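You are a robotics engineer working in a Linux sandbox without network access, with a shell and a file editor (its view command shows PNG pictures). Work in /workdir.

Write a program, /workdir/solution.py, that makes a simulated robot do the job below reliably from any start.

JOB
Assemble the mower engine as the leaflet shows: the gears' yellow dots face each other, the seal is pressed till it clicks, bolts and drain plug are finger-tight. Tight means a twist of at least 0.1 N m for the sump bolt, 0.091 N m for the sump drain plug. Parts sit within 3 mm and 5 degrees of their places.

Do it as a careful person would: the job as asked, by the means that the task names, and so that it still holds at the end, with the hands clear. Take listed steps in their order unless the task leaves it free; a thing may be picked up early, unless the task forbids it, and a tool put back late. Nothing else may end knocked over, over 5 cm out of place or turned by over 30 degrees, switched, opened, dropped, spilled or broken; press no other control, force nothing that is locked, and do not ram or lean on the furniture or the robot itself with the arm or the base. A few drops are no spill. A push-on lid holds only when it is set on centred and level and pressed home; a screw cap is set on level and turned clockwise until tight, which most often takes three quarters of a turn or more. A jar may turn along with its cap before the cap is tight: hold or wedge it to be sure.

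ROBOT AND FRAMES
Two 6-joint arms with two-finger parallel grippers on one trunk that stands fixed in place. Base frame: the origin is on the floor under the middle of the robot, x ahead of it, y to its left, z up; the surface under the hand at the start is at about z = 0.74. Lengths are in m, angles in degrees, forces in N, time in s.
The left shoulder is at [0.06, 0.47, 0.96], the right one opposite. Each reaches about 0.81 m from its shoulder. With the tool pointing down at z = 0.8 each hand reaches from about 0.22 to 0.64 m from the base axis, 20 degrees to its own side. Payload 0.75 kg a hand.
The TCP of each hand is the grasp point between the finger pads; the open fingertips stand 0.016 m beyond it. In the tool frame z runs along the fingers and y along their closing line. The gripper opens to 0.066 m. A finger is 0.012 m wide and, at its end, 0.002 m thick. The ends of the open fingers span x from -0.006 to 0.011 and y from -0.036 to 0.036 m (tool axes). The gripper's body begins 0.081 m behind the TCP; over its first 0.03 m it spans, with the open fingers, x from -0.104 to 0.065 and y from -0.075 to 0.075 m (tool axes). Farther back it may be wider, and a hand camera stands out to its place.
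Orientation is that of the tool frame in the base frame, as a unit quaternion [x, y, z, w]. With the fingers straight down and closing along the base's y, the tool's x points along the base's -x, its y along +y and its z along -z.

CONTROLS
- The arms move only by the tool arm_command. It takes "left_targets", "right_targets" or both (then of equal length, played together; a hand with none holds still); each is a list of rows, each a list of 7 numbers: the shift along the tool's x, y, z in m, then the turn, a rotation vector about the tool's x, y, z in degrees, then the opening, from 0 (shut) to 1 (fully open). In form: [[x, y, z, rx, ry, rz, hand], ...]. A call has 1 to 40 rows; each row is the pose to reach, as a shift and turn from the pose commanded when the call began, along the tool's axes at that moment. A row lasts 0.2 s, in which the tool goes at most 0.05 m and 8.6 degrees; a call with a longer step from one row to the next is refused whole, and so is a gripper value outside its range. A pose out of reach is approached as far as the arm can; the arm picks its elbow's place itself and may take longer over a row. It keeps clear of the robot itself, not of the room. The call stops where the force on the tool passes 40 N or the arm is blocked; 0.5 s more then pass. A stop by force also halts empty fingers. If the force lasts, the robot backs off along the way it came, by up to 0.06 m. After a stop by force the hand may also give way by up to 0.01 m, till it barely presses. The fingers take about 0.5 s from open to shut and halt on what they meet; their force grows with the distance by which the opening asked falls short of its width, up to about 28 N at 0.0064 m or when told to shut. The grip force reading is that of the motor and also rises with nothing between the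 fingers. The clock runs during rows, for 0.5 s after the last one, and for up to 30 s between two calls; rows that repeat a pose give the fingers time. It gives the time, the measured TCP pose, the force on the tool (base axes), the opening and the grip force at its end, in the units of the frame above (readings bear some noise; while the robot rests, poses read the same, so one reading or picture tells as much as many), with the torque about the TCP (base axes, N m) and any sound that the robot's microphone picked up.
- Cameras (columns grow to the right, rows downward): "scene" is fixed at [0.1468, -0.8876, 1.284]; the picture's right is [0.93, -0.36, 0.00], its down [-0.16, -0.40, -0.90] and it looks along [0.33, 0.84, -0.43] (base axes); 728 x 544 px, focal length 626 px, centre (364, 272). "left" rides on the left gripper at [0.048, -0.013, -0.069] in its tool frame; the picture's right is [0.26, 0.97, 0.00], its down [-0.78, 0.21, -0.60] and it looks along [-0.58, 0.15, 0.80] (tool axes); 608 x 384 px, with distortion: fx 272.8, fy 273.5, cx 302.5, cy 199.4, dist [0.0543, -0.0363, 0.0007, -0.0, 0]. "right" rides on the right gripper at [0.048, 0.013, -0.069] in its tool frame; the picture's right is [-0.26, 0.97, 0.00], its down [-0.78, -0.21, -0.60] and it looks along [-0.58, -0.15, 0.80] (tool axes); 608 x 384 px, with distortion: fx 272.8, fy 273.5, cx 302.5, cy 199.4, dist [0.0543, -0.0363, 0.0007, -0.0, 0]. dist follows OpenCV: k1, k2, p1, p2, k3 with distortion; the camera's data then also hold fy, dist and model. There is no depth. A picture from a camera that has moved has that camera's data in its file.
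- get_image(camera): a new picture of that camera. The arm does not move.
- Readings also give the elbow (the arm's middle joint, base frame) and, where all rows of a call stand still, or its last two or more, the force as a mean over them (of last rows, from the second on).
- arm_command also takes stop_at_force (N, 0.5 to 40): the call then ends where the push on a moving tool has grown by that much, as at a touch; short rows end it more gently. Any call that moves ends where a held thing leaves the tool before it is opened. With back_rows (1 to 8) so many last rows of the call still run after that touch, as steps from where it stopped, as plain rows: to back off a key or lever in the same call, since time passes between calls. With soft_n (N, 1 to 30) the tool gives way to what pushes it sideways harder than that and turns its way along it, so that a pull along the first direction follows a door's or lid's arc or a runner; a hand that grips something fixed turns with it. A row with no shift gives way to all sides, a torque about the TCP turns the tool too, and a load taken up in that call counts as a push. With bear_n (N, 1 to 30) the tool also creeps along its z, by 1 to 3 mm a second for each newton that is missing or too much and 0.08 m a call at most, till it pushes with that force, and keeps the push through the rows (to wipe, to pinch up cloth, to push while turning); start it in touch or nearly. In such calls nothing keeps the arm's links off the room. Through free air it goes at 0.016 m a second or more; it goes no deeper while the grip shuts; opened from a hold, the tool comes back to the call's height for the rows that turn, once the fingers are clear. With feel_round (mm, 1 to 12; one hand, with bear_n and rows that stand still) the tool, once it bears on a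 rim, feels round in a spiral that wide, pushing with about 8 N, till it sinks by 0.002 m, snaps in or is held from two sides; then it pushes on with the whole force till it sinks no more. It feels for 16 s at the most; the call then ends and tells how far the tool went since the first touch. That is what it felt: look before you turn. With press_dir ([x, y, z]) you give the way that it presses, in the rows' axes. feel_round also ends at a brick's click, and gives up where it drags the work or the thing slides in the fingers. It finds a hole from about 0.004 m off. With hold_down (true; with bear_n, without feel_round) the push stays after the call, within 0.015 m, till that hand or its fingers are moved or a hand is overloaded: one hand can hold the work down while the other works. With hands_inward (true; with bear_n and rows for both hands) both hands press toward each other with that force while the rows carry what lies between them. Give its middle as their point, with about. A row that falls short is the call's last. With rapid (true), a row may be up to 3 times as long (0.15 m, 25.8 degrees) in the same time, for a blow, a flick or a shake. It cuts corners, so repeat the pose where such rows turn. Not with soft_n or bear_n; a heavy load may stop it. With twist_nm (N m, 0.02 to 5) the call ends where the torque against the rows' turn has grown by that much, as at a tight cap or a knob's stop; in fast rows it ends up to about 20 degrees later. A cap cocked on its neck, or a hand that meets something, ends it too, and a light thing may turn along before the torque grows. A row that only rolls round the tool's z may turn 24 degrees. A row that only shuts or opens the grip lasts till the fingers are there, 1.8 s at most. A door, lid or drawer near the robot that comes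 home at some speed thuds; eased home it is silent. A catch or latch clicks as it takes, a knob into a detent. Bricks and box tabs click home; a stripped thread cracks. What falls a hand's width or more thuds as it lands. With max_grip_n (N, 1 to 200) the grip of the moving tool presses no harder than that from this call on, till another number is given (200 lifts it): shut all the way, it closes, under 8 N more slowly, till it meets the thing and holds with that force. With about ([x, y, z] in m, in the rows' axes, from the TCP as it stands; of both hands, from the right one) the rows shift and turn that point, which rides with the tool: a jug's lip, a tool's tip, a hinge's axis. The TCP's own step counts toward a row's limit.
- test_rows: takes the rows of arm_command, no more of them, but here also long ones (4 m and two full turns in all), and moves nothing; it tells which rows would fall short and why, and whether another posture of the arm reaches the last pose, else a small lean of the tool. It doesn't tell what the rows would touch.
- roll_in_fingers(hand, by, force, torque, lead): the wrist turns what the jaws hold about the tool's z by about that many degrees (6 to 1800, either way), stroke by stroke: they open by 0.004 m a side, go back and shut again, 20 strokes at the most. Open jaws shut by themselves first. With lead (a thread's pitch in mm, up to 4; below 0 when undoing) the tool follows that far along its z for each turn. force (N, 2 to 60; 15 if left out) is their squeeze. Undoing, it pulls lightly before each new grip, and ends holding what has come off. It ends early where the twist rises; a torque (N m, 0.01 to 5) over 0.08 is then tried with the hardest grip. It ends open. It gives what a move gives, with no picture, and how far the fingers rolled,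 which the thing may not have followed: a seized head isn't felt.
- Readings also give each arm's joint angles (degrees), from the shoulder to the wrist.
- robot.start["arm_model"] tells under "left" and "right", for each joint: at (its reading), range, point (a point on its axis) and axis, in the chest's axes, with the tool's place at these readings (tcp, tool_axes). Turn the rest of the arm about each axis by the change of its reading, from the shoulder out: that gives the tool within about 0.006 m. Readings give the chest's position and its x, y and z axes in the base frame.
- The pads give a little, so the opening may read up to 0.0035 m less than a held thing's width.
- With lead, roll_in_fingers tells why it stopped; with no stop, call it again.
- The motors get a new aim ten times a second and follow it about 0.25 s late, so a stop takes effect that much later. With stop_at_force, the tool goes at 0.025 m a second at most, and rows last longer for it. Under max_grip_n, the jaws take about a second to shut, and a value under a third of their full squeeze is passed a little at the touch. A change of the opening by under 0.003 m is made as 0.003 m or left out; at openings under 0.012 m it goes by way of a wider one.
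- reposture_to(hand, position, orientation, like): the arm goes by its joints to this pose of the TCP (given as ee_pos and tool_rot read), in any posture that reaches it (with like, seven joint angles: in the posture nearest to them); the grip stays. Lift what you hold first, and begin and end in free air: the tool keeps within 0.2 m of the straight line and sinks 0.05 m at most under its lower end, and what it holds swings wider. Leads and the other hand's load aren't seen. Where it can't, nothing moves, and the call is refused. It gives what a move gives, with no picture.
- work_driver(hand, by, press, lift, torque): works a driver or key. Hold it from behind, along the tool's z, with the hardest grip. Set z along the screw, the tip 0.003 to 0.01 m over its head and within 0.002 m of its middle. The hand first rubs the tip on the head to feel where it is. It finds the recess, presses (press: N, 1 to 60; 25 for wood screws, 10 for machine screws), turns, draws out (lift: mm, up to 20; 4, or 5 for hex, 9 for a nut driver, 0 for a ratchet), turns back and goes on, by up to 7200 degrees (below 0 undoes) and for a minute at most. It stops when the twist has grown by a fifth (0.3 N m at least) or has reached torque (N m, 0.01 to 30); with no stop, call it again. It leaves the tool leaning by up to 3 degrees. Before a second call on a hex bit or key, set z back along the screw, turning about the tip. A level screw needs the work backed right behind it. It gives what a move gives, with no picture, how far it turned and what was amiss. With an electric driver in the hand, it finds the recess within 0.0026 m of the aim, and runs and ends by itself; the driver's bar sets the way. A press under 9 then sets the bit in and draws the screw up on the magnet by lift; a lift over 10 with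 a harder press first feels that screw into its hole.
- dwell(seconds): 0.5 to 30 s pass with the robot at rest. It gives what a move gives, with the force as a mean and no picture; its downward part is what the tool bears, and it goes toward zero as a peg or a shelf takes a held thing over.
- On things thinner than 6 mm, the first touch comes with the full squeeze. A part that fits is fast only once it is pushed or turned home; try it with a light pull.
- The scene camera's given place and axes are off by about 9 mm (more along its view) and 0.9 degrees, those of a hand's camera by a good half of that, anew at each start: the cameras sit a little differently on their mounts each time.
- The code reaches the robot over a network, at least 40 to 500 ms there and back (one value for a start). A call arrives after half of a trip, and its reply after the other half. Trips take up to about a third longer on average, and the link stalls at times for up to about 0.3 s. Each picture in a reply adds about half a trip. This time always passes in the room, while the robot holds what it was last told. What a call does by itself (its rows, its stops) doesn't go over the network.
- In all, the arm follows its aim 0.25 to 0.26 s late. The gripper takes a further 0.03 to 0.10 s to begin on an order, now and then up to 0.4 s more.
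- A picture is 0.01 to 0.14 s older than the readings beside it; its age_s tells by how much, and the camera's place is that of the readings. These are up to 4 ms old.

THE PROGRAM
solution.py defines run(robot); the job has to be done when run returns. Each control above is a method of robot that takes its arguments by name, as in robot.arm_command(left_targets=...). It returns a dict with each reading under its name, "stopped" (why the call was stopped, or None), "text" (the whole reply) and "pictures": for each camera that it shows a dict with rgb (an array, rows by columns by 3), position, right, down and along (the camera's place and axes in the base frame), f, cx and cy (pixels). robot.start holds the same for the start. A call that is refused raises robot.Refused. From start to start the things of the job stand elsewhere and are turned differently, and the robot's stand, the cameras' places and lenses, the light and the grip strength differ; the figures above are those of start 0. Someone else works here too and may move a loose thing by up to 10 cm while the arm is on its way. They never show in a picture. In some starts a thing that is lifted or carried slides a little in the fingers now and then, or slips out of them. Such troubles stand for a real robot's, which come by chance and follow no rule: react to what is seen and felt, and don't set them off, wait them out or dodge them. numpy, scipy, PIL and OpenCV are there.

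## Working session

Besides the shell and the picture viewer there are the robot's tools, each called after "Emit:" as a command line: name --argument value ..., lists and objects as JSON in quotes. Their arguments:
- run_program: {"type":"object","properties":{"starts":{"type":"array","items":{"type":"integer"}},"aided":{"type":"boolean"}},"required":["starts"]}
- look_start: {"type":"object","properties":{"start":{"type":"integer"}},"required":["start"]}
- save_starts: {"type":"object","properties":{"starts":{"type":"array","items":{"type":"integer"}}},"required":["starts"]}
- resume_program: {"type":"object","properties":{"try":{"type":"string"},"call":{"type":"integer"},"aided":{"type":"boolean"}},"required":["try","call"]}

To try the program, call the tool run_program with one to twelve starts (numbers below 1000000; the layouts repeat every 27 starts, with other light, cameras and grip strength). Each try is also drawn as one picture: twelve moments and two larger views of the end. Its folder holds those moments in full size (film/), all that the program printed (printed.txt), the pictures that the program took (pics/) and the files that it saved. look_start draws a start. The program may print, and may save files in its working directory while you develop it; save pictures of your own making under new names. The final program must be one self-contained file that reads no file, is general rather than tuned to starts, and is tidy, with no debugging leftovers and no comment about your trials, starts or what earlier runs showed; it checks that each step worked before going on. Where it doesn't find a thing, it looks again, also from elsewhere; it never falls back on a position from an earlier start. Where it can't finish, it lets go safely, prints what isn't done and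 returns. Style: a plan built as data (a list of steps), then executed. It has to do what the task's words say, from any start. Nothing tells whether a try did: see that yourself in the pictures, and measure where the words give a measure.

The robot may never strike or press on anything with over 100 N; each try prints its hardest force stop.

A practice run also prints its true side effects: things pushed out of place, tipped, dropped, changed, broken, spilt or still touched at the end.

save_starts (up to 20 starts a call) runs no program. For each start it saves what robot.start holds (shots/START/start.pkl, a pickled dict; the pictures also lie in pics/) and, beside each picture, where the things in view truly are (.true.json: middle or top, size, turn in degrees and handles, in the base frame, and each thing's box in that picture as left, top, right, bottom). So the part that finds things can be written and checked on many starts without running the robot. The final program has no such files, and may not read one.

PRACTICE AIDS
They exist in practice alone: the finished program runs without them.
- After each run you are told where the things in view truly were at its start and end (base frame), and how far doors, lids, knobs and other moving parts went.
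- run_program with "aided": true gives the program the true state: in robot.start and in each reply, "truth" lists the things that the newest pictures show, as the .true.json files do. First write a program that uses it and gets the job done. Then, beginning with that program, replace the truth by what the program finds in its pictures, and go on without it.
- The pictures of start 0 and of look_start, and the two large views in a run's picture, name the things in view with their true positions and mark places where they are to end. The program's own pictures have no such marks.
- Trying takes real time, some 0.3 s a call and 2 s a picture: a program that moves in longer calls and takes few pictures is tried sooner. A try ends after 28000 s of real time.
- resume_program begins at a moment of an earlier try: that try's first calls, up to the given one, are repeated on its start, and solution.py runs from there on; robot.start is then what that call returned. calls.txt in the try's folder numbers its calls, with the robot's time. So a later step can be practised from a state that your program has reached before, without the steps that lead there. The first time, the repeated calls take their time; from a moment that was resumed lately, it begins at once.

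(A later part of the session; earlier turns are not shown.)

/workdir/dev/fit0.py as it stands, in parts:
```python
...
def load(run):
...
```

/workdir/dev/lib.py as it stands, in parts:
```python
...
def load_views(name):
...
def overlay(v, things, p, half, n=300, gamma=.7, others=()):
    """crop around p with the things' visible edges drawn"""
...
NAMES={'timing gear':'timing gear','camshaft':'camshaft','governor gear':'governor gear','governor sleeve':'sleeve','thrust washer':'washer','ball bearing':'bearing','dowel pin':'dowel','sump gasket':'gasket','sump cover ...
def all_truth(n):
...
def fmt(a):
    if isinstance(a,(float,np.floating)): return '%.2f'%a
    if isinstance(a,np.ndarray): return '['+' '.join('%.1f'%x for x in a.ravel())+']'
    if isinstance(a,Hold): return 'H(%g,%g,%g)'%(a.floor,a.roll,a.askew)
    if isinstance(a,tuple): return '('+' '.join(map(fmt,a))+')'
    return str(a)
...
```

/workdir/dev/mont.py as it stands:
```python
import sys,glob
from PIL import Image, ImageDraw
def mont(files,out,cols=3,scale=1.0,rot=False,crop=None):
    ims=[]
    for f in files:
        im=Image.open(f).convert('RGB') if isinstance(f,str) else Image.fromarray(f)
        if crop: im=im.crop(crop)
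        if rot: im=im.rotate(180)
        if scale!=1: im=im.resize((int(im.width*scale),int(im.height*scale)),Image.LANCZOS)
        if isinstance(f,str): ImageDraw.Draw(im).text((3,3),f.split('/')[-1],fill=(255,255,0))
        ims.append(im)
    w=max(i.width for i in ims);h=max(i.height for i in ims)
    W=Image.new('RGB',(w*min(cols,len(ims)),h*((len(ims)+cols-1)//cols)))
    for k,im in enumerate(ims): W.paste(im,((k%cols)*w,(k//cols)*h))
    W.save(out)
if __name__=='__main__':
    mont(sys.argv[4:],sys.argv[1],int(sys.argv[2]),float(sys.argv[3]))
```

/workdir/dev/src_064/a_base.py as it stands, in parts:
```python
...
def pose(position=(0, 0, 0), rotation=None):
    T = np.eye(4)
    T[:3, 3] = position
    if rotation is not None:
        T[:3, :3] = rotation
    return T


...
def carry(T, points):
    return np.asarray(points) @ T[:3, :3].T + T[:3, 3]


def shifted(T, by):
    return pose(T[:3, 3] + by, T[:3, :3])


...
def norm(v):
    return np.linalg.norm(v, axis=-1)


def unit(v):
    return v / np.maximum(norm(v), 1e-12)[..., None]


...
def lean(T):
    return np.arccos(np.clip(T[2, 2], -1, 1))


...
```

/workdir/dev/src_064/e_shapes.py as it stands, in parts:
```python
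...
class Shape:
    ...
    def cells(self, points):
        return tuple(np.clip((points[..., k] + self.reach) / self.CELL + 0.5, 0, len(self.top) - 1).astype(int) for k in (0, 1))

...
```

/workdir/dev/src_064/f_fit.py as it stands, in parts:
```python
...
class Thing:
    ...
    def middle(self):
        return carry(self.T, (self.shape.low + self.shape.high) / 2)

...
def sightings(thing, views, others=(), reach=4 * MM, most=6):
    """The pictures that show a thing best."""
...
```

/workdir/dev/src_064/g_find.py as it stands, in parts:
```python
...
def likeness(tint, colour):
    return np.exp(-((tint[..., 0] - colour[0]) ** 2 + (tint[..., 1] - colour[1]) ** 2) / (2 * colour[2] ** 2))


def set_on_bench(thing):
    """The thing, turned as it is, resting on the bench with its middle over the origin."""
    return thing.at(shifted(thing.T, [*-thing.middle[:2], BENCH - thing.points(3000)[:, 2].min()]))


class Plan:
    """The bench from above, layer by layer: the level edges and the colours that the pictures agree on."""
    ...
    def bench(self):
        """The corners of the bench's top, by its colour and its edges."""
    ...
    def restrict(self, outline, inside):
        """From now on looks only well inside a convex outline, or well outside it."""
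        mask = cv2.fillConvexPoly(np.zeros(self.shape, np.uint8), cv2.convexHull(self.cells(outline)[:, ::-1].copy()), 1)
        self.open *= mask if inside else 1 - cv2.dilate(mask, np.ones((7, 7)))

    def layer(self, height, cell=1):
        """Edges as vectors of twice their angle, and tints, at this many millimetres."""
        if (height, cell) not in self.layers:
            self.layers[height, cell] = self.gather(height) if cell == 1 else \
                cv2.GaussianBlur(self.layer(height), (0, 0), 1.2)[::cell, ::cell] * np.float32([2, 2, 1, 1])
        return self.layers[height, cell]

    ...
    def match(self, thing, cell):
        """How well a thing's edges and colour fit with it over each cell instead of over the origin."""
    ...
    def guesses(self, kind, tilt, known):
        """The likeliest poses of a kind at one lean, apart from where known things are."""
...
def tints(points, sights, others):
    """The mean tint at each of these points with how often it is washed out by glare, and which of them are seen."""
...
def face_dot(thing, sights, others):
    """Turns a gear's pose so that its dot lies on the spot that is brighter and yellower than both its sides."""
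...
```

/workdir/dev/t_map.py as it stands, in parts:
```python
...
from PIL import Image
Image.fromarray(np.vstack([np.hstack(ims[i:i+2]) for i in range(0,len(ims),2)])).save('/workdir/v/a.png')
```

Emit:
run_program --starts '[108,109,118,122,123,128,129,134]'

```text
start 108: the program ran to its end; ended at 3315 s after 1415 calls; force stops 0; side effects: none; picture: runs/064_start108/film.png
truly, at the start (base frame, m): timing gear middle [0.321, -0.13, 0.747], turned 56.0 degrees; camshaft middle [0.602, -0.078, 0.778], turned 105.0 degrees; governor gear middle [0.34, -0.286, 0.749], turned 102.0 degrees; governor sleeve middle [0.499, -0.419, 0.749], turned 20.0 degrees; thrust washer middle [0.413, -0.201, 0.741], turned 61.0 degrees; ball bearing middle [0.447, -0.086, 0.746], turned 23.0 degrees; dowel pin middle [0.307, -0.367, 0.75], turned 51.0 degrees; dowel pin middle [0.368, -0.217, 0.75], turned 77.0 degrees; sump gasket middle [0.399, 0.309, 0.755], turned -119.0 degrees; sump cover middle [0.642, 0.371, 0.76], turned 68.0 degrees; drive pulley middle [0.741, -0.351, 0.751], turned -69.0 degrees; oil seal middle [0.436, -0.17, 0.744], turned 70.0 degrees; sump drain plug middle [0.391, -0.393, 0.75], turned 127.0 degrees; sump bolt middle [0.679, -0.244, 0.746], turned -24.0 degrees; sump bolt middle [0.322, -0.012, 0.746], turned -134.0 degrees; sump bolt middle [0.65, -0.324, 0.747], turned 106.0 degrees
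truly, at the end (base frame, m): sump gasket middle [0.447, 0.065, 0.813], turned -90.0 degrees; sump cover middle [0.447, 0.065, 0.834], turned -90.0 degrees; drive pulley middle [0.445, 0.085, 0.871], turned -14.0 degrees; oil seal middle [0.445, 0.085, 0.853], turned 30.0 degrees; sump drain plug middle [0.399, 0.065, 0.846], turned 141.0 degrees; sump bolt middle [0.507, -0.006, 0.825], turned -125.0 degrees; sump bolt middle [0.497, 0.113, 0.825], turned 144.0 degrees; sump bolt middle [0.389, 0.005, 0.825], turned -39.0 degrees; sump bolt middle [0.398, 0.122, 0.825], turned -82.0 degrees; washer rest middle [0.435, -0.335, 0.746], turned -90.0 degrees; gasket rest middle [0.398, 0.304, 0.747], turned -119.0 degrees

start 109: the program ran to its end; ended at 3054 s after 1601 calls; force stops 1, the hardest at 40 N; side effects: none; picture: runs/064_start109/film.png
truly, at the start (base frame, m): timing gear middle [0.268, -0.02, 0.747], turned 146.0 degrees; camshaft middle [0.479, -0.296, 0.783], turned -35.0 degrees; governor gear middle [0.266, -0.188, 0.749], turned 84.0 degrees; governor sleeve middle [0.324, -0.109, 0.749], turned 46.0 degrees; thrust washer middle [0.394, -0.019, 0.741], turned 170.0 degrees; ball bearing middle [0.285, -0.327, 0.746], turned -164.0 degrees; dowel pin middle [0.655, -0.212, 0.75], turned -88.0 degrees; dowel pin middle [0.268, 0.037, 0.75], turned -26.0 degrees; sump gasket middle [0.347, 0.395, 0.755], turned -71.0 degrees; sump cover middle [0.592, 0.433, 0.76], turned 168.0 degrees; drive pulley middle [0.365, -0.357, 0.751], turned -158.0 degrees; oil seal middle [0.258, 0.113, 0.744], turned -28.0 degrees; sump drain plug middle [0.483, -0.041, 0.75], turned -172.0 degrees; sump bolt middle [0.537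, -0.012, 0.747], turned -143.0 degrees; sump bolt middle [0.502, 0.209, 0.747], turned -70.0 degrees; sump bolt middle [0.552, 0.061, 0.747], turned 61.0 degrees
truly, at the end (base frame, m): sump gasket middle [0.397, 0.114, 0.813], turned -89.0 degrees; sump cover middle [0.397, 0.115, 0.834], turned -90.0 degrees; drive pulley middle [0.395, 0.135, 0.871], turned -58.0 degrees; oil seal middle [0.395, 0.135, 0.852], turned -56.0 degrees; sump drain plug middle [0.349, 0.115, 0.846], turned 152.0 degrees; sump bolt middle [0.457, 0.043, 0.825], turned 171.0 degrees; sump bolt middle [0.339, 0.055, 0.825], turned 144.0 degrees; sump bolt middle [0.348, 0.172, 0.825], turned -138.0 degrees; sump bolt middle [0.447, 0.163, 0.825], turned -45.0 degrees; gasket rest middle [0.349, 0.391, 0.747], turned -71.0 degrees; washer rest middle [0.385, -0.285, 0.746], turned -90.0 degrees
Trouble: the timing gear does not show in its place.
Trouble: the timing gear does not show in its place.
Trouble: the timing gear does not show in its place.
Trouble: the dowel has rolled away.

start 118: the program ran to its end; ended at 2886 s after 1353 calls; force stops 0; side effects: none; picture: runs/064_start118/film.png
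truly, at the start (base frame, m): timing gear middle [0.308, -0.041, 0.747], turned -95.0 degrees; camshaft middle [0.709, -0.293, 0.778], turned -25.0 degrees; governor gear middle [0.327, -0.219, 0.749], turned 57.0 degrees; governor sleeve middle [0.621, -0.147, 0.749], turned -141.0 degrees; thrust washer middle [0.432, -0.187, 0.741], turned -28.0 degrees; ball bearing middle [0.575, -0.033, 0.746], turned 162.0 degrees; dowel pin middle [0.588, -0.159, 0.75], turned -167.0 degrees; dowel pin middle [0.42, -0.279, 0.75], turned 51.0 degrees; sump gasket middle [0.373, 0.307, 0.755], turned -82.0 degrees; sump cover middle [0.613, 0.315, 0.76], turned 9.0 degrees; drive pulley middle [0.368, -0.375, 0.751], turned -44.0 degrees; oil seal middle [0.603, -0.214, 0.744], turned -107.0 degrees; sump drain plug middle [0.3, 0.06, 0.75], turned -75.0 degrees; sump bolt middle [0.639, -0.046, 0.746], turned 67.0 degrees; sump bolt middle [0.462, -0.053, 0.747], turned 175.0 degrees; sump bolt middle [0.608, -0.314, 0.747], turned 55.0 degrees
truly, at the end (base frame, m): sump gasket middle [0.447, 0.065, 0.813], turned -90.0 degrees; sump cover middle [0.447, 0.065, 0.834], turned -90.0 degrees; drive pulley middle [0.445, 0.085, 0.871], turned -169.0 degrees; oil seal middle [0.445, 0.085, 0.853], turned -61.0 degrees; sump drain plug middle [0.399, 0.065, 0.846], turned -18.0 degrees; sump bolt middle [0.497, 0.113, 0.825], turned -146.0 degrees; sump bolt middle [0.389, 0.005, 0.825], turned -147.0 degrees; sump bolt middle [0.507, -0.007, 0.825], turned -162.0 degrees; sump bolt middle [0.398, 0.122, 0.825], turned -132.0 degrees; gasket rest middle [0.374, 0.303, 0.747], turned -82.0 degrees; washer rest middle [0.435, -0.335, 0.746], turned -90.0 degrees
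Trouble: the plug does not get tight.
Trouble: the left arm does not reach.

start 122: the program ran to its end; ended at 4114 s after 2122 calls; force stops 0; side effects: none; picture: runs/064_start122/film.png
truly, at the start (base frame, m): timing gear middle [0.354, -0.015, 0.747], turned -43.0 degrees; camshaft middle [0.529, -0.21, 0.783], turned -39.0 degrees; governor gear middle [0.608, 0.105, 0.749], turned -157.0 degrees; governor sleeve middle [0.301, -0.005, 0.749], turned -30.0 degrees; thrust washer middle [0.442, -0.018, 0.741], turned 10.0 degrees; ball bearing middle [0.41, -0.132, 0.746], turned 139.0 degrees; dowel pin middle [0.302, -0.243, 0.75], turned 70.0 degrees; dowel pin middle [0.337, -0.235, 0.75], turned -74.0 degrees; sump gasket middle [0.38, 0.432, 0.755], turned -102.0 degrees; sump cover middle [0.659, 0.446, 0.76], turned -140.0 degrees; drive pulley middle [0.413, -0.302, 0.751], turned 114.0 degrees; oil seal middle [0.615, -0.096, 0.744], turned 142.0 degrees; sump drain plug middle [0.3, -0.163, 0.75], turned -99.0 degrees; sump bolt middle [0.678, -0.284, 0.746], turned -75.0 degrees; sump bolt middle [0.367, -0.194, 0.746], turned -70.0 degrees; sump bolt middle [0.297, -0.078, 0.747], turned -80.0 degrees
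truly, at the end (base frame, m): sump gasket middle [0.447, 0.165, 0.813], turned -90.0 degrees; sump cover middle [0.447, 0.165, 0.834], turned -90.0 degrees; drive pulley middle [0.445, 0.185, 0.871], turned -93.0 degrees; sump drain plug middle [0.399, 0.165, 0.846], turned 54.0 degrees; sump bolt middle [0.389, 0.105, 0.825], turned -104.0 degrees; sump bolt middle [0.399, 0.222, 0.825], turned 72.0 degrees; sump bolt middle [0.497, 0.213, 0.825], turned 142.0 degrees; gasket rest middle [0.38, 0.428, 0.747], turned -102.0 degrees; washer rest middle [0.435, -0.235, 0.746], turned -90.0 degrees
Trouble: the right arm was stopped on its way.
Trouble: the governor gear has rolled away.
Trouble: the governor gear does not show in its place.
Trouble: the governor gear does not show in its place.
Trouble: the governor gear does not show in its place.
Trouble: the governor gear does not show in its place.
failed 2 governor gear the governor gear could not be fitted
Trouble: the sleeve is not where it was.
Trouble: the left arm was stopped on its way.
Trouble: the washer is not in the fingers.
Trouble: the dowel is not where it was.
Trouble: the seal is not in the fingers.

start 123: the program ran to its end; ended at 3821 s after 1760 calls; force stops 0; side effects: en gasket broken; picture: runs/064_start123/film.png
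truly, at the start (base frame, m): timing gear middle [0.314, 0.118, 0.747], turned -176.0 degrees; camshaft middle [0.575, -0.094, 0.778], turned -120.0 degrees; governor gear middle [0.313, -0.214, 0.749], turned 164.0 degrees; governor sleeve middle [0.394, -0.058, 0.749], turned -141.0 degrees; thrust washer middle [0.67, -0.311, 0.741], turned -1.0 degrees; ball bearing middle [0.365, -0.142, 0.746], turned 162.0 degrees; dowel pin middle [0.502, -0.316, 0.75], turned 87.0 degrees; dowel pin middle [0.439, -0.076, 0.75], turned -130.0 degrees; sump gasket middle [0.398, 0.389, 0.755], turned -97.0 degrees; sump cover middle [0.652, 0.433, 0.76], turned 40.0 degrees; drive pulley middle [0.354, -0.306, 0.751], turned 75.0 degrees; oil seal middle [0.577, 0.075, 0.744], turned -122.0 degrees; sump drain plug middle [0.502, -0.366, 0.75], turned -92.0 degrees; sump bolt middle [0.639, 0.082, 0.746], turned -49.0 degrees; sump bolt middle [0.614, 0.0, 0.747], turned -14.0 degrees; sump bolt middle [0.677, -0.214, 0.747], turned -138.0 degrees
truly, at the end (base frame, m): sump gasket middle [0.447, 0.115, 0.813], turned -90.0 degrees; sump cover middle [0.447, 0.115, 0.834], turned -90.0 degrees; drive pulley middle [0.445, 0.135, 0.871], turned 55.0 degrees; oil seal middle [0.445, 0.135, 0.853], turned -101.0 degrees; sump drain plug middle [0.399, 0.115, 0.846], turned 113.0 degrees; sump bolt middle [0.507, 0.043, 0.825], turned 173.0 degrees; sump bolt middle [0.389, 0.055, 0.825], turned 103.0 degrees; sump bolt middle [0.497, 0.163, 0.825], turned 85.0 degrees; sump bolt middle [0.398, 0.172, 0.825], turned -165.0 degrees; gasket rest middle [0.398, 0.385, 0.747], turned -97.0 degrees; washer rest middle [0.435, -0.285, 0.746], turned -90.0 degrees

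start 128: the program ran to its end; ended at 4465 s after 2301 calls; force stops 1, the hardest at 45 N; side effects: en gasket broken; en bolt2 is still touched; picture: runs/064_start128/film.png
truly, at the start (base frame, m): timing gear middle [0.278, 0.084, 0.747], turned 60.0 degrees; camshaft middle [0.535, -0.142, 0.778], turned -161.0 degrees; governor gear middle [0.38, -0.005, 0.749], turned 179.0 degrees; governor sleeve middle [0.257, -0.024, 0.749], turned -42.0 degrees; thrust washer middle [0.451, -0.262, 0.741], turned -79.0 degrees; ball bearing middle [0.323, -0.231, 0.746], turned -90.0 degrees; dowel pin middle [0.45, 0.081, 0.75], turned -59.0 degrees; dowel pin middle [0.566, 0.217, 0.75], turned -103.0 degrees; sump gasket middle [0.334, 0.506, 0.755], turned -76.0 degrees; sump cover middle [0.559, 0.491, 0.76], turned -58.0 degrees; drive pulley middle [0.29, -0.11, 0.751], turned 64.0 degrees; oil seal middle [0.575, 0.031, 0.744], turned -25.0 degrees; sump drain plug middle [0.555, 0.145, 0.75], turned 62.0 degrees; sump bolt middle [0.286, 0.173, 0.746], turned 128.0 degrees; sump bolt middle [0.368, 0.056, 0.746], turned -156.0 degrees; sump bolt middle [0.387, -0.247, 0.747], turned 134.0 degrees
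truly, at the end (base frame, m): timing gear middle [0.278, 0.084, 0.747], turned 60.0 degrees; camshaft middle [0.42, 0.182, 0.804], turned -65.0 degrees; governor gear middle [0.358, 0.188, 0.812], turned 76.0 degrees; governor sleeve middle [0.359, 0.187, 0.823], turned 48.0 degrees; ball bearing middle [0.395, 0.235, 0.822], turned 150.0 degrees; sump gasket middle [0.332, 0.521, 0.755], turned -101.0 degrees; sump cover middle [0.559, 0.491, 0.76], turned -58.0 degrees; drive pulley middle [0.29, -0.11, 0.751], turned 64.0 degrees; oil seal middle [0.575, 0.031, 0.744], turned -25.0 degrees; sump drain plug middle [0.555, 0.145, 0.75], turned 62.0 degrees; sump bolt middle [0.286, 0.173, 0.746], turned 128.0 degrees; sump bolt middle [0.308, 0.261, 0.916], turned -48.0 degrees; sump bolt middle [0.387, -0.247, 0.747], turned 134.0 degrees; sump bolt middle [0.536, 0.096, 0.747], turned 12.0 degrees; gasket rest middle [0.336, 0.502, 0.747], turned -77.0 degrees; engine leaflet middle [0.714, 0.145, 0.873], turned -90.0 degrees
Trouble: the timing gear does not show in its place.
Trouble: the timing gear does not show in its place.
Trouble: the timing gear does not show in its place.
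Trouble: the timing gear does not show in its place.
Trouble: the timing gear does not show in its place.
Trouble: the timing gear does not show in its place.
failed 0 timing gear the timing gear could not be fitted
Trouble: the camshaft is not in the fingers.
Trouble: the washer is not in the fingers.
Trouble: the washer is not in the fingers.
Trouble: the washer is not in the fingers.
Trouble: the dowel does not show in its place.
Trouble: the bolt lies badly in the fingers.
Trouble: the dowel is not where it was.
Trouble: the dowel is not where it was.
Trouble: the left arm is held up.
Trouble: the dowel is not where it was.
Trouble: the dowel is not where it was.
Trouble: the bolt is not in the fingers.
Trouble: no hand can bring the dowel to its place.
failed 7 dowel capped

start 129: the program ran to its end; ended at 3473 s after 1624 calls; force stops 0; side effects: en gasket broken; picture: runs/064_start129/film.png
truly, at the start (base frame, m): timing gear middle [0.326, 0.133, 0.747], turned -81.0 degrees; camshaft middle [0.608, -0.072, 0.778], turned -93.0 degrees; governor gear middle [0.356, -0.25, 0.749], turned 85.0 degrees; governor sleeve middle [0.457, -0.137, 0.749], turned -143.0 degrees; thrust washer middle [0.429, -0.199, 0.753], turned -149.0 degrees; ball bearing middle [0.423, -0.182, 0.746], turned -91.0 degrees; dowel pin middle [0.31, 0.055, 0.75], turned -141.0 degrees; dowel pin middle [0.299, -0.205, 0.75], turned -10.0 degrees; sump gasket middle [0.403, 0.326, 0.755], turned -119.0 degrees; sump cover middle [0.713, 0.369, 0.76], turned -49.0 degrees; drive pulley middle [0.368, -0.344, 0.751], turned 118.0 degrees; oil seal middle [0.354, -0.153, 0.744], turned 87.0 degrees; sump drain plug middle [0.664, -0.335, 0.75],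 turned 164.0 degrees; sump bolt middle [0.578, 0.017, 0.747], turned -134.0 degrees; sump bolt middle [0.491, -0.069, 0.746], turned -85.0 degrees; sump bolt middle [0.602, -0.169, 0.747], turned -123.0 degrees
truly, at the end (base frame, m): sump gasket middle [0.447, 0.064, 0.813], turned -90.0 degrees; sump cover middle [0.447, 0.065, 0.834], turned -90.0 degrees; drive pulley middle [0.445, 0.085, 0.871], turned 60.0 degrees; oil seal middle [0.445, 0.085, 0.853], turned 42.0 degrees; sump drain plug middle [0.399, 0.065, 0.846], turned -51.0 degrees; sump bolt middle [0.398, 0.122, 0.825], turned -98.0 degrees; sump bolt middle [0.389, 0.005, 0.825], turned -142.0 degrees; sump bolt middle [0.497, 0.113, 0.825], turned 120.0 degrees; sump bolt middle [0.507, -0.006, 0.825], turned -128.0 degrees; gasket rest middle [0.402, 0.322, 0.747], turned -119.0 degrees; washer rest middle [0.435, -0.335, 0.746], turned -90.0 degrees
Trouble: the right arm does not reach.
Trouble: the left arm was stopped on its way.
Trouble: the seal is not in the fingers.
Trouble: the seal does not show in its place.

start 134: the program ran to its end; ended at 4309 s after 2301 calls; force stops 1, the hardest at 40 N; side effects: none; picture: runs/064_start134/film.png
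truly, at the start (base frame, m): timing gear middle [0.613, -0.134, 0.747], turned 131.0 degrees; camshaft middle [0.552, -0.387, 0.778], turned -34.0 degrees; governor gear middle [0.315, -0.203, 0.749], turned -171.0 degrees; governor sleeve middle [0.412, -0.411, 0.749], turned 35.0 degrees; thrust washer middle [0.411, -0.085, 0.741], turned 68.0 degrees; ball bearing middle [0.318, -0.022, 0.746], turned 30.0 degrees; dowel pin middle [0.44, -0.228, 0.75], turned -159.0 degrees; dowel pin middle [0.733, -0.239, 0.75], turned -43.0 degrees; sump gasket middle [0.424, 0.287, 0.755], turned -86.0 degrees; sump cover middle [0.65, 0.352, 0.76], turned -95.0 degrees; drive pulley middle [0.387, -0.217, 0.751], turned 176.0 degrees; oil seal middle [0.429, -0.282, 0.744], turned -165.0 degrees; sump drain plug middle [0.423, -0.148, 0.75], turned -72.0 degrees; sump bolt middle [0.494, -0.058, 0.746], turned -156.0 degrees; sump bolt middle [0.315, -0.132, 0.746], turned -101.0 degrees; sump bolt middle [0.35, -0.325, 0.747], turned 100.0 degrees
truly, at the end (base frame, m): dowel pin middle [0.532, -0.066, 0.745], turned 39.0 degrees; sump gasket middle [0.45, 0.064, 0.813], turned -88.0 degrees; sump cover middle [0.447, 0.065, 0.834], turned -90.0 degrees; drive pulley middle [0.387, -0.217, 0.751], turned 176.0 degrees; oil seal middle [0.429, -0.282, 0.744], turned -165.0 degrees; sump drain plug middle [0.423, -0.148, 0.75], turned -72.0 degrees; sump bolt middle [0.315, -0.132, 0.746], turned -101.0 degrees; sump bolt middle [0.508, -0.005, 0.838], turned -11.0 degrees; sump bolt middle [0.615, -0.075, 0.747], turned 16.0 degrees; engine leaflet middle [0.764, -0.005, 0.873], turned -90.0 degrees; gasket rest middle [0.425, 0.282, 0.747], turned -86.0 degrees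; washer rest middle [0.435, -0.335, 0.746], turned -90.0 degrees; bolt rack middle [0.527, -0.225, 0.756], turned -90.0 degrees
Trouble: the timing gear is not where it was.
Trouble: the dowel does not show in its place.
Trouble: the dowel is not where it was.
Trouble: the dowel does not show in its place.
Trouble: the dowel is not where it was.
Trouble: the dowel does not show in its place.
Trouble: no hand can bring the dowel to its place.
failed 7 dowel the dowel could not be fitted
failed 8 gasket the gasket could not be fitted
Trouble: the bolt does not show in its place.
Trouble: the bolt does not get tight.
Trouble: the bolt does not show in its place.
failed 11 bolt capped
```

```bash
cd /workdir/dev; cat lg.sh; W=150 ./lg.sh 064_start128 0 0 'haul\|bear \|stock\|stroke' | head -50; head -5 ../runs/064_start128/log.txt
```

```text
#!/bin/bash
# lg.sh RUN [from-step [to-step]] [grep -v pattern]
awk -v a=${2:-0} -v b=${3:-99} '/=====/{s=($4=="end")?99:$4} s>=a&&s<=b' /workdir/runs/$1/log.txt | grep -v "JOINTS ALLOW\|torque grew" | grep -v "${4:-zzzz}" | sed 's/-0\.0\([] ]\)/0\1/g; s/ 0\.0\([] ]\)/ 0\1/g; s/\[0\.0 /[0 /; s/^ *//; s/^\([0-9]*\) *[0-9]* /\1 /' | cut -c1-${W:-140}
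75 ready 21
75 ===== 0 timing gear real 478 cpu 82
76 gauge timing gear [-0.5 0 -3.0 0 0.0 -8.0] -3.00 0.00 #1
76 stand left 0.50 0.00
79 gauge timing gear [-0.5 -0.1 20.6 0 0 -8.3] 20.55 0.39 #2
79 stand left 2.25 0.00
81 gauge timing gear [0 -0.2 68.9 0 0.1 2.7] 68.88 0.44 #3
81 TROUBLE the timing gear does not show in its place
153 found
154 gauge timing gear [-0.5 0 -3.0 0 0.0 -8.0] -3.00 0.00 #4
154 stand left 0.51 0.00
157 gauge timing gear [0.1 -0.4 15.4 0 0 -3.4] 15.42 0.37 #5
157 stand left 2.30 0.00
159 gauge timing gear [-0.1 -0.2 41.9 0 0 6.3] 41.95 0.49 #6
159 TROUBLE the timing gear does not show in its place
231 found
232 gauge timing gear [-0.5 0 -3.0 0 0.0 -8.0] -3.00 0.00 #7
232 stand left 0.52 0.00
235 gauge timing gear [0 0 23.2 0 0 6.0] 23.22 0.39 #8
235 stand left 3.64 0.00
237 gauge timing gear [0.6 0.1 68.0 0 0 8.8] 68.00 0.57 #9
237 TROUBLE the timing gear does not show in its place
309 found
310 gauge timing gear [-0.5 0 -3.0 0 0.0 -8.0] -3.00 0.00 #10
310 stand left 0.85 0.00
313 gauge timing gear [0.4 -0.2 22.4 0 0 3.4] 22.36 0.34 #11
313 stand left 4.79 0.00
315 gauge timing gear [-0.1 -0.2 42.2 0 0.0 -0.2] 42.17 0.49 #12
315 TROUBLE the timing gear does not show in its place
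387 found
388 gauge timing gear [-0.5 0 -3.0 0 0.0 -8.0] -3.00 0.00 #13
388 stand left 0.85 0.00
391 gauge timing gear [0.1 -0.4 22.9 0 0 5.5] 22.91 0.34 #14
391 stand left 5.04 0.00
393 gauge timing gear [-0.1 -0.2 41.9 0 0.0 -7.6] 41.88 0.58 #15
393 TROUBLE the timing gear does not show in its place
465 found
466 gauge timing gear [-0.5 0 -3.0 0 0.0 -8.0] -3.00 0.00 #16
466 stand left 1.14 0.00
469 gauge timing gear [-0.4 0 18.7 0 0.0 -5.9] 18.72 0.39 #17
469 stand left 5.39 0.00
471 gauge timing gear [-0.2 -0.3 42.0 0 0 -5.2] 42.04 0.50 #18
471 TROUBLE the timing gear does not show in its place
471 FAIL the timing gear could not be fitted
  75   146 ready 21
  75   146 ===== 0 timing gear real 478 cpu 82
  76   146 gauge timing gear [-0.5 0.0 -3.0 0.0 0.0 -8.0] -3.00 0.00 #1
  76   146 stand left 0.50 0.00
  79   181 gauge timing gear [-0.5 -0.1 20.6 -0.0 -0.0 -8.3] 20.55 0.39 #2
```

```bash
cd /workdir/dev; head -3 ../runs/064_start109/log.txt;  W=150 ./lg.sh 064_start109 0 0 'haul\|bear \|stock\|stroke' | head -50; for n in 108 118 122 123 129 134; do grep ready ../runs/064_start$n/log.txt; done
```

```text
  75   146 ready 21 (camshaft 0.85) (dowel 0.76) (dowel 0.71)
  75   146 ===== 0 timing gear real 507 cpu 102
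  76   146 gauge timing gear [-0.5 0.0 -3.0 0.0 0.0 -8.0] -3.00 0.00 #1
75 ready 21 (camshaft 0.85) (dowel 0.76) (dowel 0.71)
75 ===== 0 timing gear real 507 cpu 102
76 gauge timing gear [-0.5 0 -3.0 0 0.0 -8.0] -3.00 0.00 #1
76 stand left 0.50 0.00
79 gauge timing gear [0.2 0.6 26.5 0 0.0 -5.1] 26.54 0.42 #2
79 stand left 2.26 0.00
81 gauge timing gear [0 -0.3 41.9 0 0 0.6] 41.88 0.53 #3
81 TROUBLE the timing gear does not show in its place
153 found (dowel [664.8 -212.6 750.1] 0.00 0.79) (dowel [334.3 470.2 750.0] 0.00 0.77)
154 gauge timing gear [-0.5 0 -3.0 0 0.0 -8.0] -3.00 0.00 #4
154 stand left 0.51 0.00
157 gauge timing gear [0.4 0 21.2 0 0 -3.9] 21.22 0.41 #5
157 stand left 2.29 0.00
159 gauge timing gear [0.1 -0.3 42.2 -0.1 0 0.4] 42.15 0.50 #6
159 TROUBLE the timing gear does not show in its place
231 found (dowel [334.5 470.6 749.6] 0.00 0.71)
232 gauge timing gear [-0.5 0 -3.0 0 0.0 -8.0] -3.00 0.00 #7
232 stand left 0.52 0.00
235 gauge timing gear [-0.1 0.3 27.3 0 0.0 -5.5] 27.28 0.40 #8
235 stand left 3.84 0.00
237 gauge timing gear [0.1 -0.4 41.8 0 0 -1.3] 41.84 0.55 #9
237 TROUBLE the timing gear does not show in its place
309 found (timing gear [277.7 -20.9 747.3] 0.44 0.88) (dowel [277.1 35.1 750.2] 0.00 0.89)
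309 pick timing gear left 1.61 H(4,0,0) 0.44
312 recognise timing gear [0 0.7 0 0 0 0.6] 1.11 #10
322 at grip [-0.4 0.7 -0.8 0.2 0.3 0]
323 recognise timing gear [-0.2 0.1 0.2 0 0.0 -0.1] 1.11 #11
324 shut 37.30 32.50 [0.1 0 0.2 0 0.0 0.1]
326 measure timing gear [-0.9 -0.1 -0.6 0 -0.1 -0.1] 1.26 37.30 #12
328 measure timing gear [-0.1 0.1 0 0 -0.3 0] 1.11 37.30 #13
329 over mouth [-0.3 0.1 -2.6 0.2 0.4 0.3]
330 dipped -5.65 [-0.6 -0.3 0 -0.3 -0.1 0.2] [0.6 -0.4 1.6]
331 measure timing gear [-0.1 0 0.1 0 -0.2 0] 1.26 37.30 #14
337 over mouth [-0.7 0.1 -2.1 -0.2 0.2 -0.1]
338 dipped -8.01 [0.5 -0.2 0 -0.8 -0.6 0] [-1.8 1.3 0.3]
339 measure timing gear [0.2 0 -0.2 0 0.4 0.2] 1.21 37.30 #15
340 seated 0.74 [0.1 0.6 0 -0.1 -0.2 0.3] [-1.2 1.1 14.5]
344 gauge timing gear [-0.3 -0.2 0.7 0 0 -0.4] 0.66 1.07 #16
  76   171 ready 22 (bolt 0.84)
  76   159 ready 22
  75   146 ready 22 (leaflet 0.00)
  76   171 ready 22
  76   151 ready 22 (washer 0.84)
  76   137 ready 22
```

```bash
cd /workdir/dev
cat t_find.py; export OMP_NUM_THREADS=1; python - <<'X'
from lib import *
ims=[]
for n,p in ((128,(.278,.084)),(109,(.268,-.02))):
    A,V,D=load_views(f'../runs/064_start{n}/survey1.pkl');K,bench=pickle.load(open(f'../runs/064_start{n}/known1.pkl','rb'));K=[Thing(*k) for k in K]
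    print(n,[(k.kind,fmt(k.middle/MM)) for k in K if norm(k.middle[:2]-p)<.08],bench)
    off=np.mean([k.middle[:2]-min((np.array(e['centre'][:2]) for e in all_truth(n) if NAMES[e['name']]==k.kind),key=lambda c:norm(c-k.middle[:2])) for k in K if k.kind in('pulley','bearing','seal')],0);print(off)
    plan=Plan(V,(0.2,-.7),(.72,1.4));plan.restrict(bench + unit(bench - bench.mean(0)) * 12 * MM, inside=True)
    known=[k for k in K if list(LOOKS).index(k.kind)<list(LOOKS).index('timing gear')]
    for g in itertools.islice(plan.guesses('timing gear',0,known),9):
        f=fit(g,V,known);print(fmt(g.middle/MM),'%.2f'%f.score,getattr(f,'parts',0),face_dot.last)
    t=set_on_bench(Thing('timing gear',pose()));t.T=shifted(t.T,[*(p+off),0]);f=fit(t,V,known,8*MM);print('true',fmt(f.middle/MM),f.score,f.parts,face_dot.last)
    for s in sightings(f,V,known): ims.append(overlay(s.view,[f],f.middle,.04,200))
mont(ims,'/workdir/v/a.png',6)
X
```

```text
import lib
from lib import *
from cal_runs import mosaic
def report(kind,count,F):
    out=[];bad=len(F)<count
    for i,f in enumerate(F[:count+1]):
        own=[e for e in TR if NAMES[e['name']]==kind]
        d=min([norm(e['centre']-f.middle) for e in own] or [0]) if len(own)==count else 0;z=(f.points(3000)[:,2].min()-BENCH)/MM
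        out.append('%s%.2f(%.2f %.2f) z%.0f l%.0f %s'%('' if i<count else '| ',f.score,*getattr(f,'parts',(0,0)),z,lean(f.T)/DEG,'' if d<.014 else '?(%.2f,%.2f)'%tuple(f.middle[:2])))
        bad|=(i<count and (f.score<.85 or d>.014 or (abs(z)>1.5 and kind!='gasket'))) or (i==count and f.score>.6)
    if bad: print('%-13s'%kind,'  '.join(out))
lib.report=report
for n in map(int,sys.argv[1:]):
  A,V,D=load_views(f'/workdir/data/s{n}.pkl');TR=all_truth(n);t=time.time();print('== start',n)
  K,bench=find_all(V,EVERYTHING,[]);print('  t%.0f'%(time.time()-t),len(K),'bench %.3f x %.3f'%tuple(sorted(norm(bench-np.roll(bench,1,0))[:2])))
  pickle.dump(([(k.kind,k.T,k.score) for k in K],bench),open(f'/workdir/data/k{n}.pkl','wb'))
  im=np.ascontiguousarray(mosaic(V));px=lambda p:(int(1399-(p[1]+.7)/MM),int(699-(p[0]-.2)/MM))
  cv2.polylines(im,[np.array([px(p) for p in bench])],True,(0,255,255))
  for k in K:
    for p in carry(k.T,k.shape.outline(carry(inverse(k.T),k.middle+UP))[0]): cv2.circle(im,px(p),0,(255,0,255))
    cv2.putText(im,k.kind[:6],px(k.middle+[.012,-.008,0]),0,.45,(0,255,255))
  cv2.imwrite(f'/workdir/v/f{n}.png',im[...,::-1])
128 [] [[ 0.82  0.7 ]
 [ 0.81 -0.3 ]
 [ 0.21 -0.29]
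 [ 0.22  0.71]]
[-0. -0.]
[572.0 27.0 747.0] 0.44 (np.float64(0.34926660629864503), np.float64(0.6153676871307855)) (np.float64(0.0), np.float64(0.0))
[556.0 -140.0 747.0] 0.14 (np.float64(0.20322666430251757), np.float64(0.16418278408905115)) (np.float64(0.07640037536621094), np.float64(0.0))
[378.0 -12.0 747.0] 0.30 (np.float64(0.23421302674432162), np.float64(0.9607769758560282)) (np.float64(0.0), np.float64(0.0))
[521.0 -168.0 747.0] 0.11 (np.float64(0.22464732139934698), np.float64(0.05915828573315877)) (np.float64(0.08334018389383949), np.float64(0.0))
[388.0 -6.0 747.0] 0.29 (np.float64(0.23076140590118815), np.float64(0.9569976227086424)) (np.float64(0.0), np.float64(0.0))
[550.0 -160.0 747.0] 0.10 (np.float64(0.1889379600053125), np.float64(0.09276613585636523)) (np.float64(0.0), np.float64(0.0))
[537.0 -128.0 747.0] 0.08 (np.float64(0.19924934883665082), np.float64(0.016005410925732513)) (np.float64(0.08891186714172364), np.float64(0.0))
[804.0 118.0 747.0] 0.00 0 (np.float64(0.08891186714172364), np.float64(0.0))
[804.0 101.0 747.0] 0.00 0 (np.float64(0.08891186714172364), np.float64(0.0))
true [278.3 80.1 747.2] 0.9760010161906038 (np.float64(0.5748937740925267), np.float64(0.44361708226275803)) (np.float64(1.4411635398864746), np.float64(0.0))
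109 [] [[ 0.83  0.61]
 [ 0.83 -0.39]
 [ 0.23 -0.39]
 [ 0.23  0.61]]
[ 0.01 -0.  ]
[270.0 111.0 747.0] 0.46 (np.float64(0.35917654621387485), np.float64(0.7881869488165129)) (np.float64(0.0), np.float64(0.0))
[276.0 -197.0 747.0] 0.33 (np.float64(0.2581850784178226), np.float64(0.7810107942298968)) (np.float64(0.0), np.float64(0.0))
[276.0 -184.0 747.0] 0.32 (np.float64(0.24848825392169263), np.float64(0.9407906965204205)) (np.float64(0.0), np.float64(0.0))
[474.0 -275.0 747.0] 0.06 (np.float64(0.15925788461981663), np.float64(0.0077651555129153015)) (np.float64(0.0), np.float64(0.0))
[502.0 -289.0 747.0] 0.07 (np.float64(0.18992867005441852), np.float64(0.007003559181405729)) (np.float64(0.016337609291076666), np.float64(0.0))
[482.0 -297.0 747.0] 0.07 (np.float64(0.16568472068108606), np.float64(0.03204018133404285)) (np.float64(0.0), np.float64(0.0))
[298.0 -319.0 747.0] 0.34 (np.float64(0.35286126280824215), np.float64(0.3264170898844573)) (np.float64(0.0), np.float64(0.0))
[320.0 320.0 747.0] 0.42 (np.float64(0.2741513565343762), np.float64(0.3807247359565785)) (np.float64(0.3482236623764038), np.float64(0.28204367160797117))
[815.0 66.0 747.0] 0.00 0 (np.float64(0.3482236623764038), np.float64(0.28204367160797117))
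true [277.4 -21.2 746.9] 0.8671064006919247 (np.float64(0.5343957781654584), np.float64(0.41469798210686754)) (np.float64(1.482048797607422), np.float64(0.0))
```

View /workdir/v/a.png

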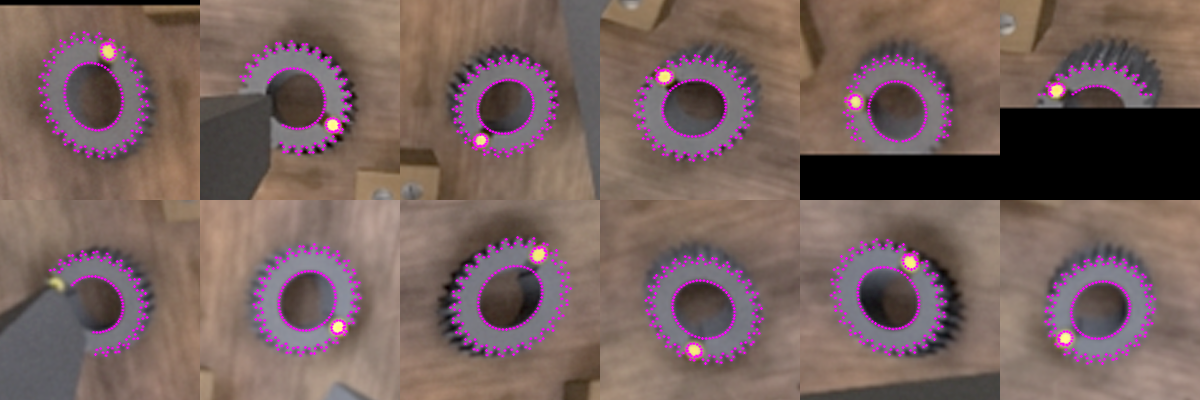

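```bash
cd /workdir/dev; sed -n 40,50p src/b_camera.py | tail -4; sed -n 70,83p src/b_camera.py; grep -n "def outline" -A14 src/e_shapes.py; grep -n "def teeth" -A8 src/e_shapes.py; export OMP_NUM_THREADS=1; python - <<'X'
from lib import *
ims=[]
for n,p in ((128,(.278,.080)),(109,(.2774,-.021))):
    A,V,D=load_views(f'../runs/064_start{n}/survey1.pkl');K,bench=pickle.load(open(f'../runs/064_start{n}/known1.pkl','rb'));K=[Thing(*k) for k in K]
    plan=Plan(V,(0.2,-.7),(.72,1.4));plan.restrict(bench + unit(bench - bench.mean(0)) * 12 * MM, inside=True)
    t=set_on_bench(Thing('timing gear',pose()));print(t.radius)
    m=plan.match(t,2);c=plan.cells(np.array(p))//2;print(m[c[0]-3:c[0]+4,c[1]-3:c[1]+4].max(),np.sort(m[m==cv2.dilate(m,np.ones((13,13)))])[::-1][:30])
    m=plan.match(t,1);c=plan.cells(np.array(p));print(m[c[0]-3:c[0]+4,c[1]-3:c[1]+4].max(),np.sort(m[m==cv2.dilate(m,np.ones((25,25)))])[::-1][:30])
    L=plan.layer(16)[c[0]-50:c[0]+50,c[1]-50:c[1]+50]
    print('tint on gear',L[50,66,2:],L[50,34,2:],L[66,50,2:],'bench',L[5,5,2:])
    for x in (np.hypot(L[...,0],L[...,1]),likeness(L[...,2:],GREY),likeness(L[...,2:],YELLOW)):
        ims.append(cv2.resize(np.uint8(np.clip(x,0,1)*255),(300,300),interpolation=0)[...,None].repeat(3,2))
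mont(ims,'/workdir/v/a.png',3)
X
```

```text
    def tint(self, rgb):
        """Brightness and chroma against those of the bench."""
        return log_colour(rgb) - self.arm.wood

def log_colour(rgb):
    """Logs of the ratios of red to green and of green to blue, and of the brightness."""
    return np.log(np.asarray(rgb, np.float32) + 4) @ np.array([[1, 0, 0.3], [-1, 1, 0.5], [0, -1, 0.2]], np.float32)


# ---------------------------------------------------------------------------- calibration

def wood_colour(views):
    """The colour of the bench as one camera renders it."""
    seen = [log_colour(top[valid]) for top, valid in (v.plan_view((0.32, -0.25), (70, 150), 4 * MM) for v in views)]
    seen = np.vstack(seen)
    return np.median(seen[seen[:, 0] > np.median(seen[:, 0])], axis=0)


143:    def outline(self, eye):
144-        """The edges and contours that the eye sees: points and directions, in metres."""
145-        centre, radius, z, out, up = self.walls[:, :2], *self.walls[:, 2:].T
146-        to_eye = eye[:2] / MM - centre
147-        cosine = (out * radius - up * (eye[2] / MM - z)) / (out * norm(to_eye) + 1e-9)
148-        edges = [self.edges]
149-        for side in (-1, 1):
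150-            a = bearing(to_eye.T) + side * np.arccos(np.clip(cosine, -1, 1))
151-            u = np.c_[np.cos(a), np.sin(a)]
152-            contour = np.c_[centre + u * radius[:, None], z, -u * up[:, None], out, u * out[:, None], up]
153-            edges.append(contour[np.abs(cosine) < 0.9])
154-        edges = np.vstack(edges)
155-        edges = edges[~self.blocks((edges[:, :3] + 0.6 * edges[:, 6:]) * MM, eye)]
156-        return edges[:, :3] * MM, edges[:, 3:6]
157-
14:def teeth(count, pitch_radius, phase=0.0):
15-    a = (np.arange(count)[:, None] + phase + [-0.33, -0.11, 0.11, 0.33]).ravel() * 2 * np.pi / count
16-    return np.c_[np.cos(a), np.sin(a)] * (pitch_radius + np.tile([-1.7, 1.5, 1.5, -1.7], count))[:, None]
17-
18-
19-def belt(wheels, grown):
20-    """The outline of a belt round circles (x, y, radius), grown outward."""
21-    points = np.vstack([circle(r + grown, (x, y), 120) for x, y, r in wheels]).astype(np.float32)
22-    return cv2.convexHull(points)[:, 0].astype(float)
0.028451715
0.44192204 [0.51 0.48 0.46 0.46 0.46 0.44 0.44 0.44 0.43 0.43 0.43 0.42 0.42 0.41 0.41 0.41 0.4  0.4  0.39 0.39 0.39 0.39 0.38 0.38 0.38 0.38 0.38 0.38 0.37 0.37]
0.2418539 [0.52 0.37 0.36 0.36 0.36 0.35 0.35 0.34 0.34 0.34 0.34 0.33 0.33 0.33 0.33 0.33 0.32 0.32 0.32 0.32 0.32 0.32 0.32 0.32 0.31 0.31 0.31 0.31 0.31 0.31]
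tint on gear [-0.3  -0.41] [-0.31 -0.4 ] [-0.3 -0.4] bench [-0.1  -0.26]
0.028451715
0.3745464 [0.6  0.56 0.54 0.5  0.44 0.43 0.42 0.41 0.4  0.4  0.39 0.39 0.37 0.37 0.37 0.37 0.36 0.36 0.36 0.36 0.35 0.35 0.34 0.34 0.34 0.34 0.33 0.33 0.33 0.33]
0.19877438 [0.52 0.4  0.39 0.37 0.37 0.34 0.33 0.32 0.32 0.32 0.32 0.31 0.31 0.3  0.3  0.3  0.3  0.29 0.29 0.29 0.29 0.29 0.28 0.28 0.28 0.28 0.28 0.28 0.28 0.28]
tint on gear [-0.33 -0.4 ] [-0.32 -0.41] [-0.32 -0.4 ] bench [-0.13 -0.16]
```

View /workdir/v/a.png

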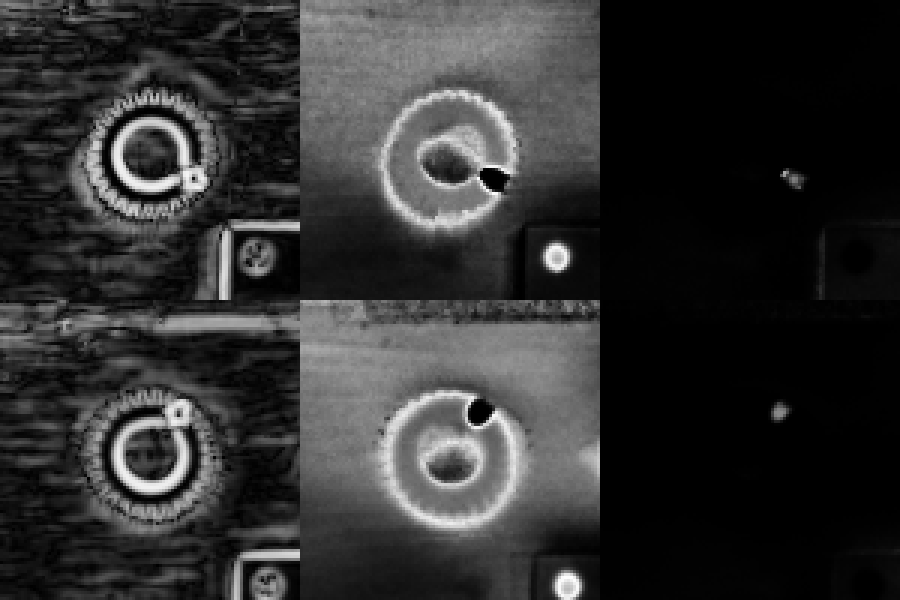

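```bash
cd /workdir/dev; for n in 108 109 118 122 123 128 129 134; do cp ../runs/064_start$n/survey1.pkl data/s$n.pkl; cp ../runs/064_start$n/known1.pkl data/k$n.pkl; done; ls data/s*.pkl | wc -l; export OMP_NUM_THREADS=1; python - <<'X'
from lib import *
import re
kinds=['crankcase','cover','camshaft','timing gear','governor gear','seal','bolt','dowel']
print(kinds)
for n in sorted(int(re.findall(r'\d+',f)[0]) for f in _os.listdir('data') if re.match(r'k\d+.pkl',f)) if 0 else sorted(int(re.findall(r'\d+',f)[0]) for f in __import__('os').listdir('data') if re.match(r'k\d+.pkl',f)):
    A,V,D=load_views(f'data/s{n}.pkl');K=[Thing(*k) for k in pickle.load(open(f'data/k{n}.pkl','rb'))[0]];row=[]
    for kind in kinds:
        T=[t for t in K if t.kind==kind][:1]
        for t in T:
            body=t.shape.faces if lean(t.T)<.3 else t.shape.cloud[::len(t.shape.cloud)//150|1]
            tint,seen=tints(carry(t.T,body)+.5*MM*UP,sightings(t,V,K),[o for o in K if o is not t]);row.append('%3d,%3d'%tuple(-100*np.median(tint[seen,:2],0)) if seen.any() else '   -   ')
        if not T: row.append('   -   ')
    print('%3d'%n,' | '.join(row),'wood',fmt(A['right'].wood[:2]*10))
X
```

```text
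0
['crankcase', 'cover', 'camshaft', 'timing gear', 'governor gear', 'seal', 'bolt', 'dowel']cp: cannot create regular file 'data/s108.pkl': No such file or directory
cp: cannot create regular file 'data/k108.pkl': No such file or directory
cp: cannot create regular file 'data/s109.pkl': No such file or directory
cp: cannot create regular file 'data/k109.pkl': No such file or directory
cp: cannot create regular file 'data/s118.pkl': No such file or directory
cp: cannot create regular file 'data/k118.pkl': No such file or directory
cp: cannot create regular file 'data/s122.pkl': No such file or directory
cp: cannot create regular file 'data/k122.pkl': No such file or directory
cp: cannot create regular file 'data/s123.pkl': No such file or directory
cp: cannot create regular file 'data/k123.pkl': No such file or directory
cp: cannot create regular file 'data/s128.pkl': No such file or directory
cp: cannot create regular file 'data/k128.pkl': No such file or directory
cp: cannot create regular file 'data/s129.pkl': No such file or directory
cp: cannot create regular file 'data/k129.pkl': No such file or directory
cp: cannot create regular file 'data/s134.pkl': No such file or directory
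cp: cannot create regular file 'data/k134.pkl': No such file or directory
ls: cannot access 'data/s*.pkl': No such file or directory
Traceback (most recent call last):
  File "<stdin>", line 5, in <module>
FileNotFoundError: [Errno 2] No such file or directory: 'data'
```

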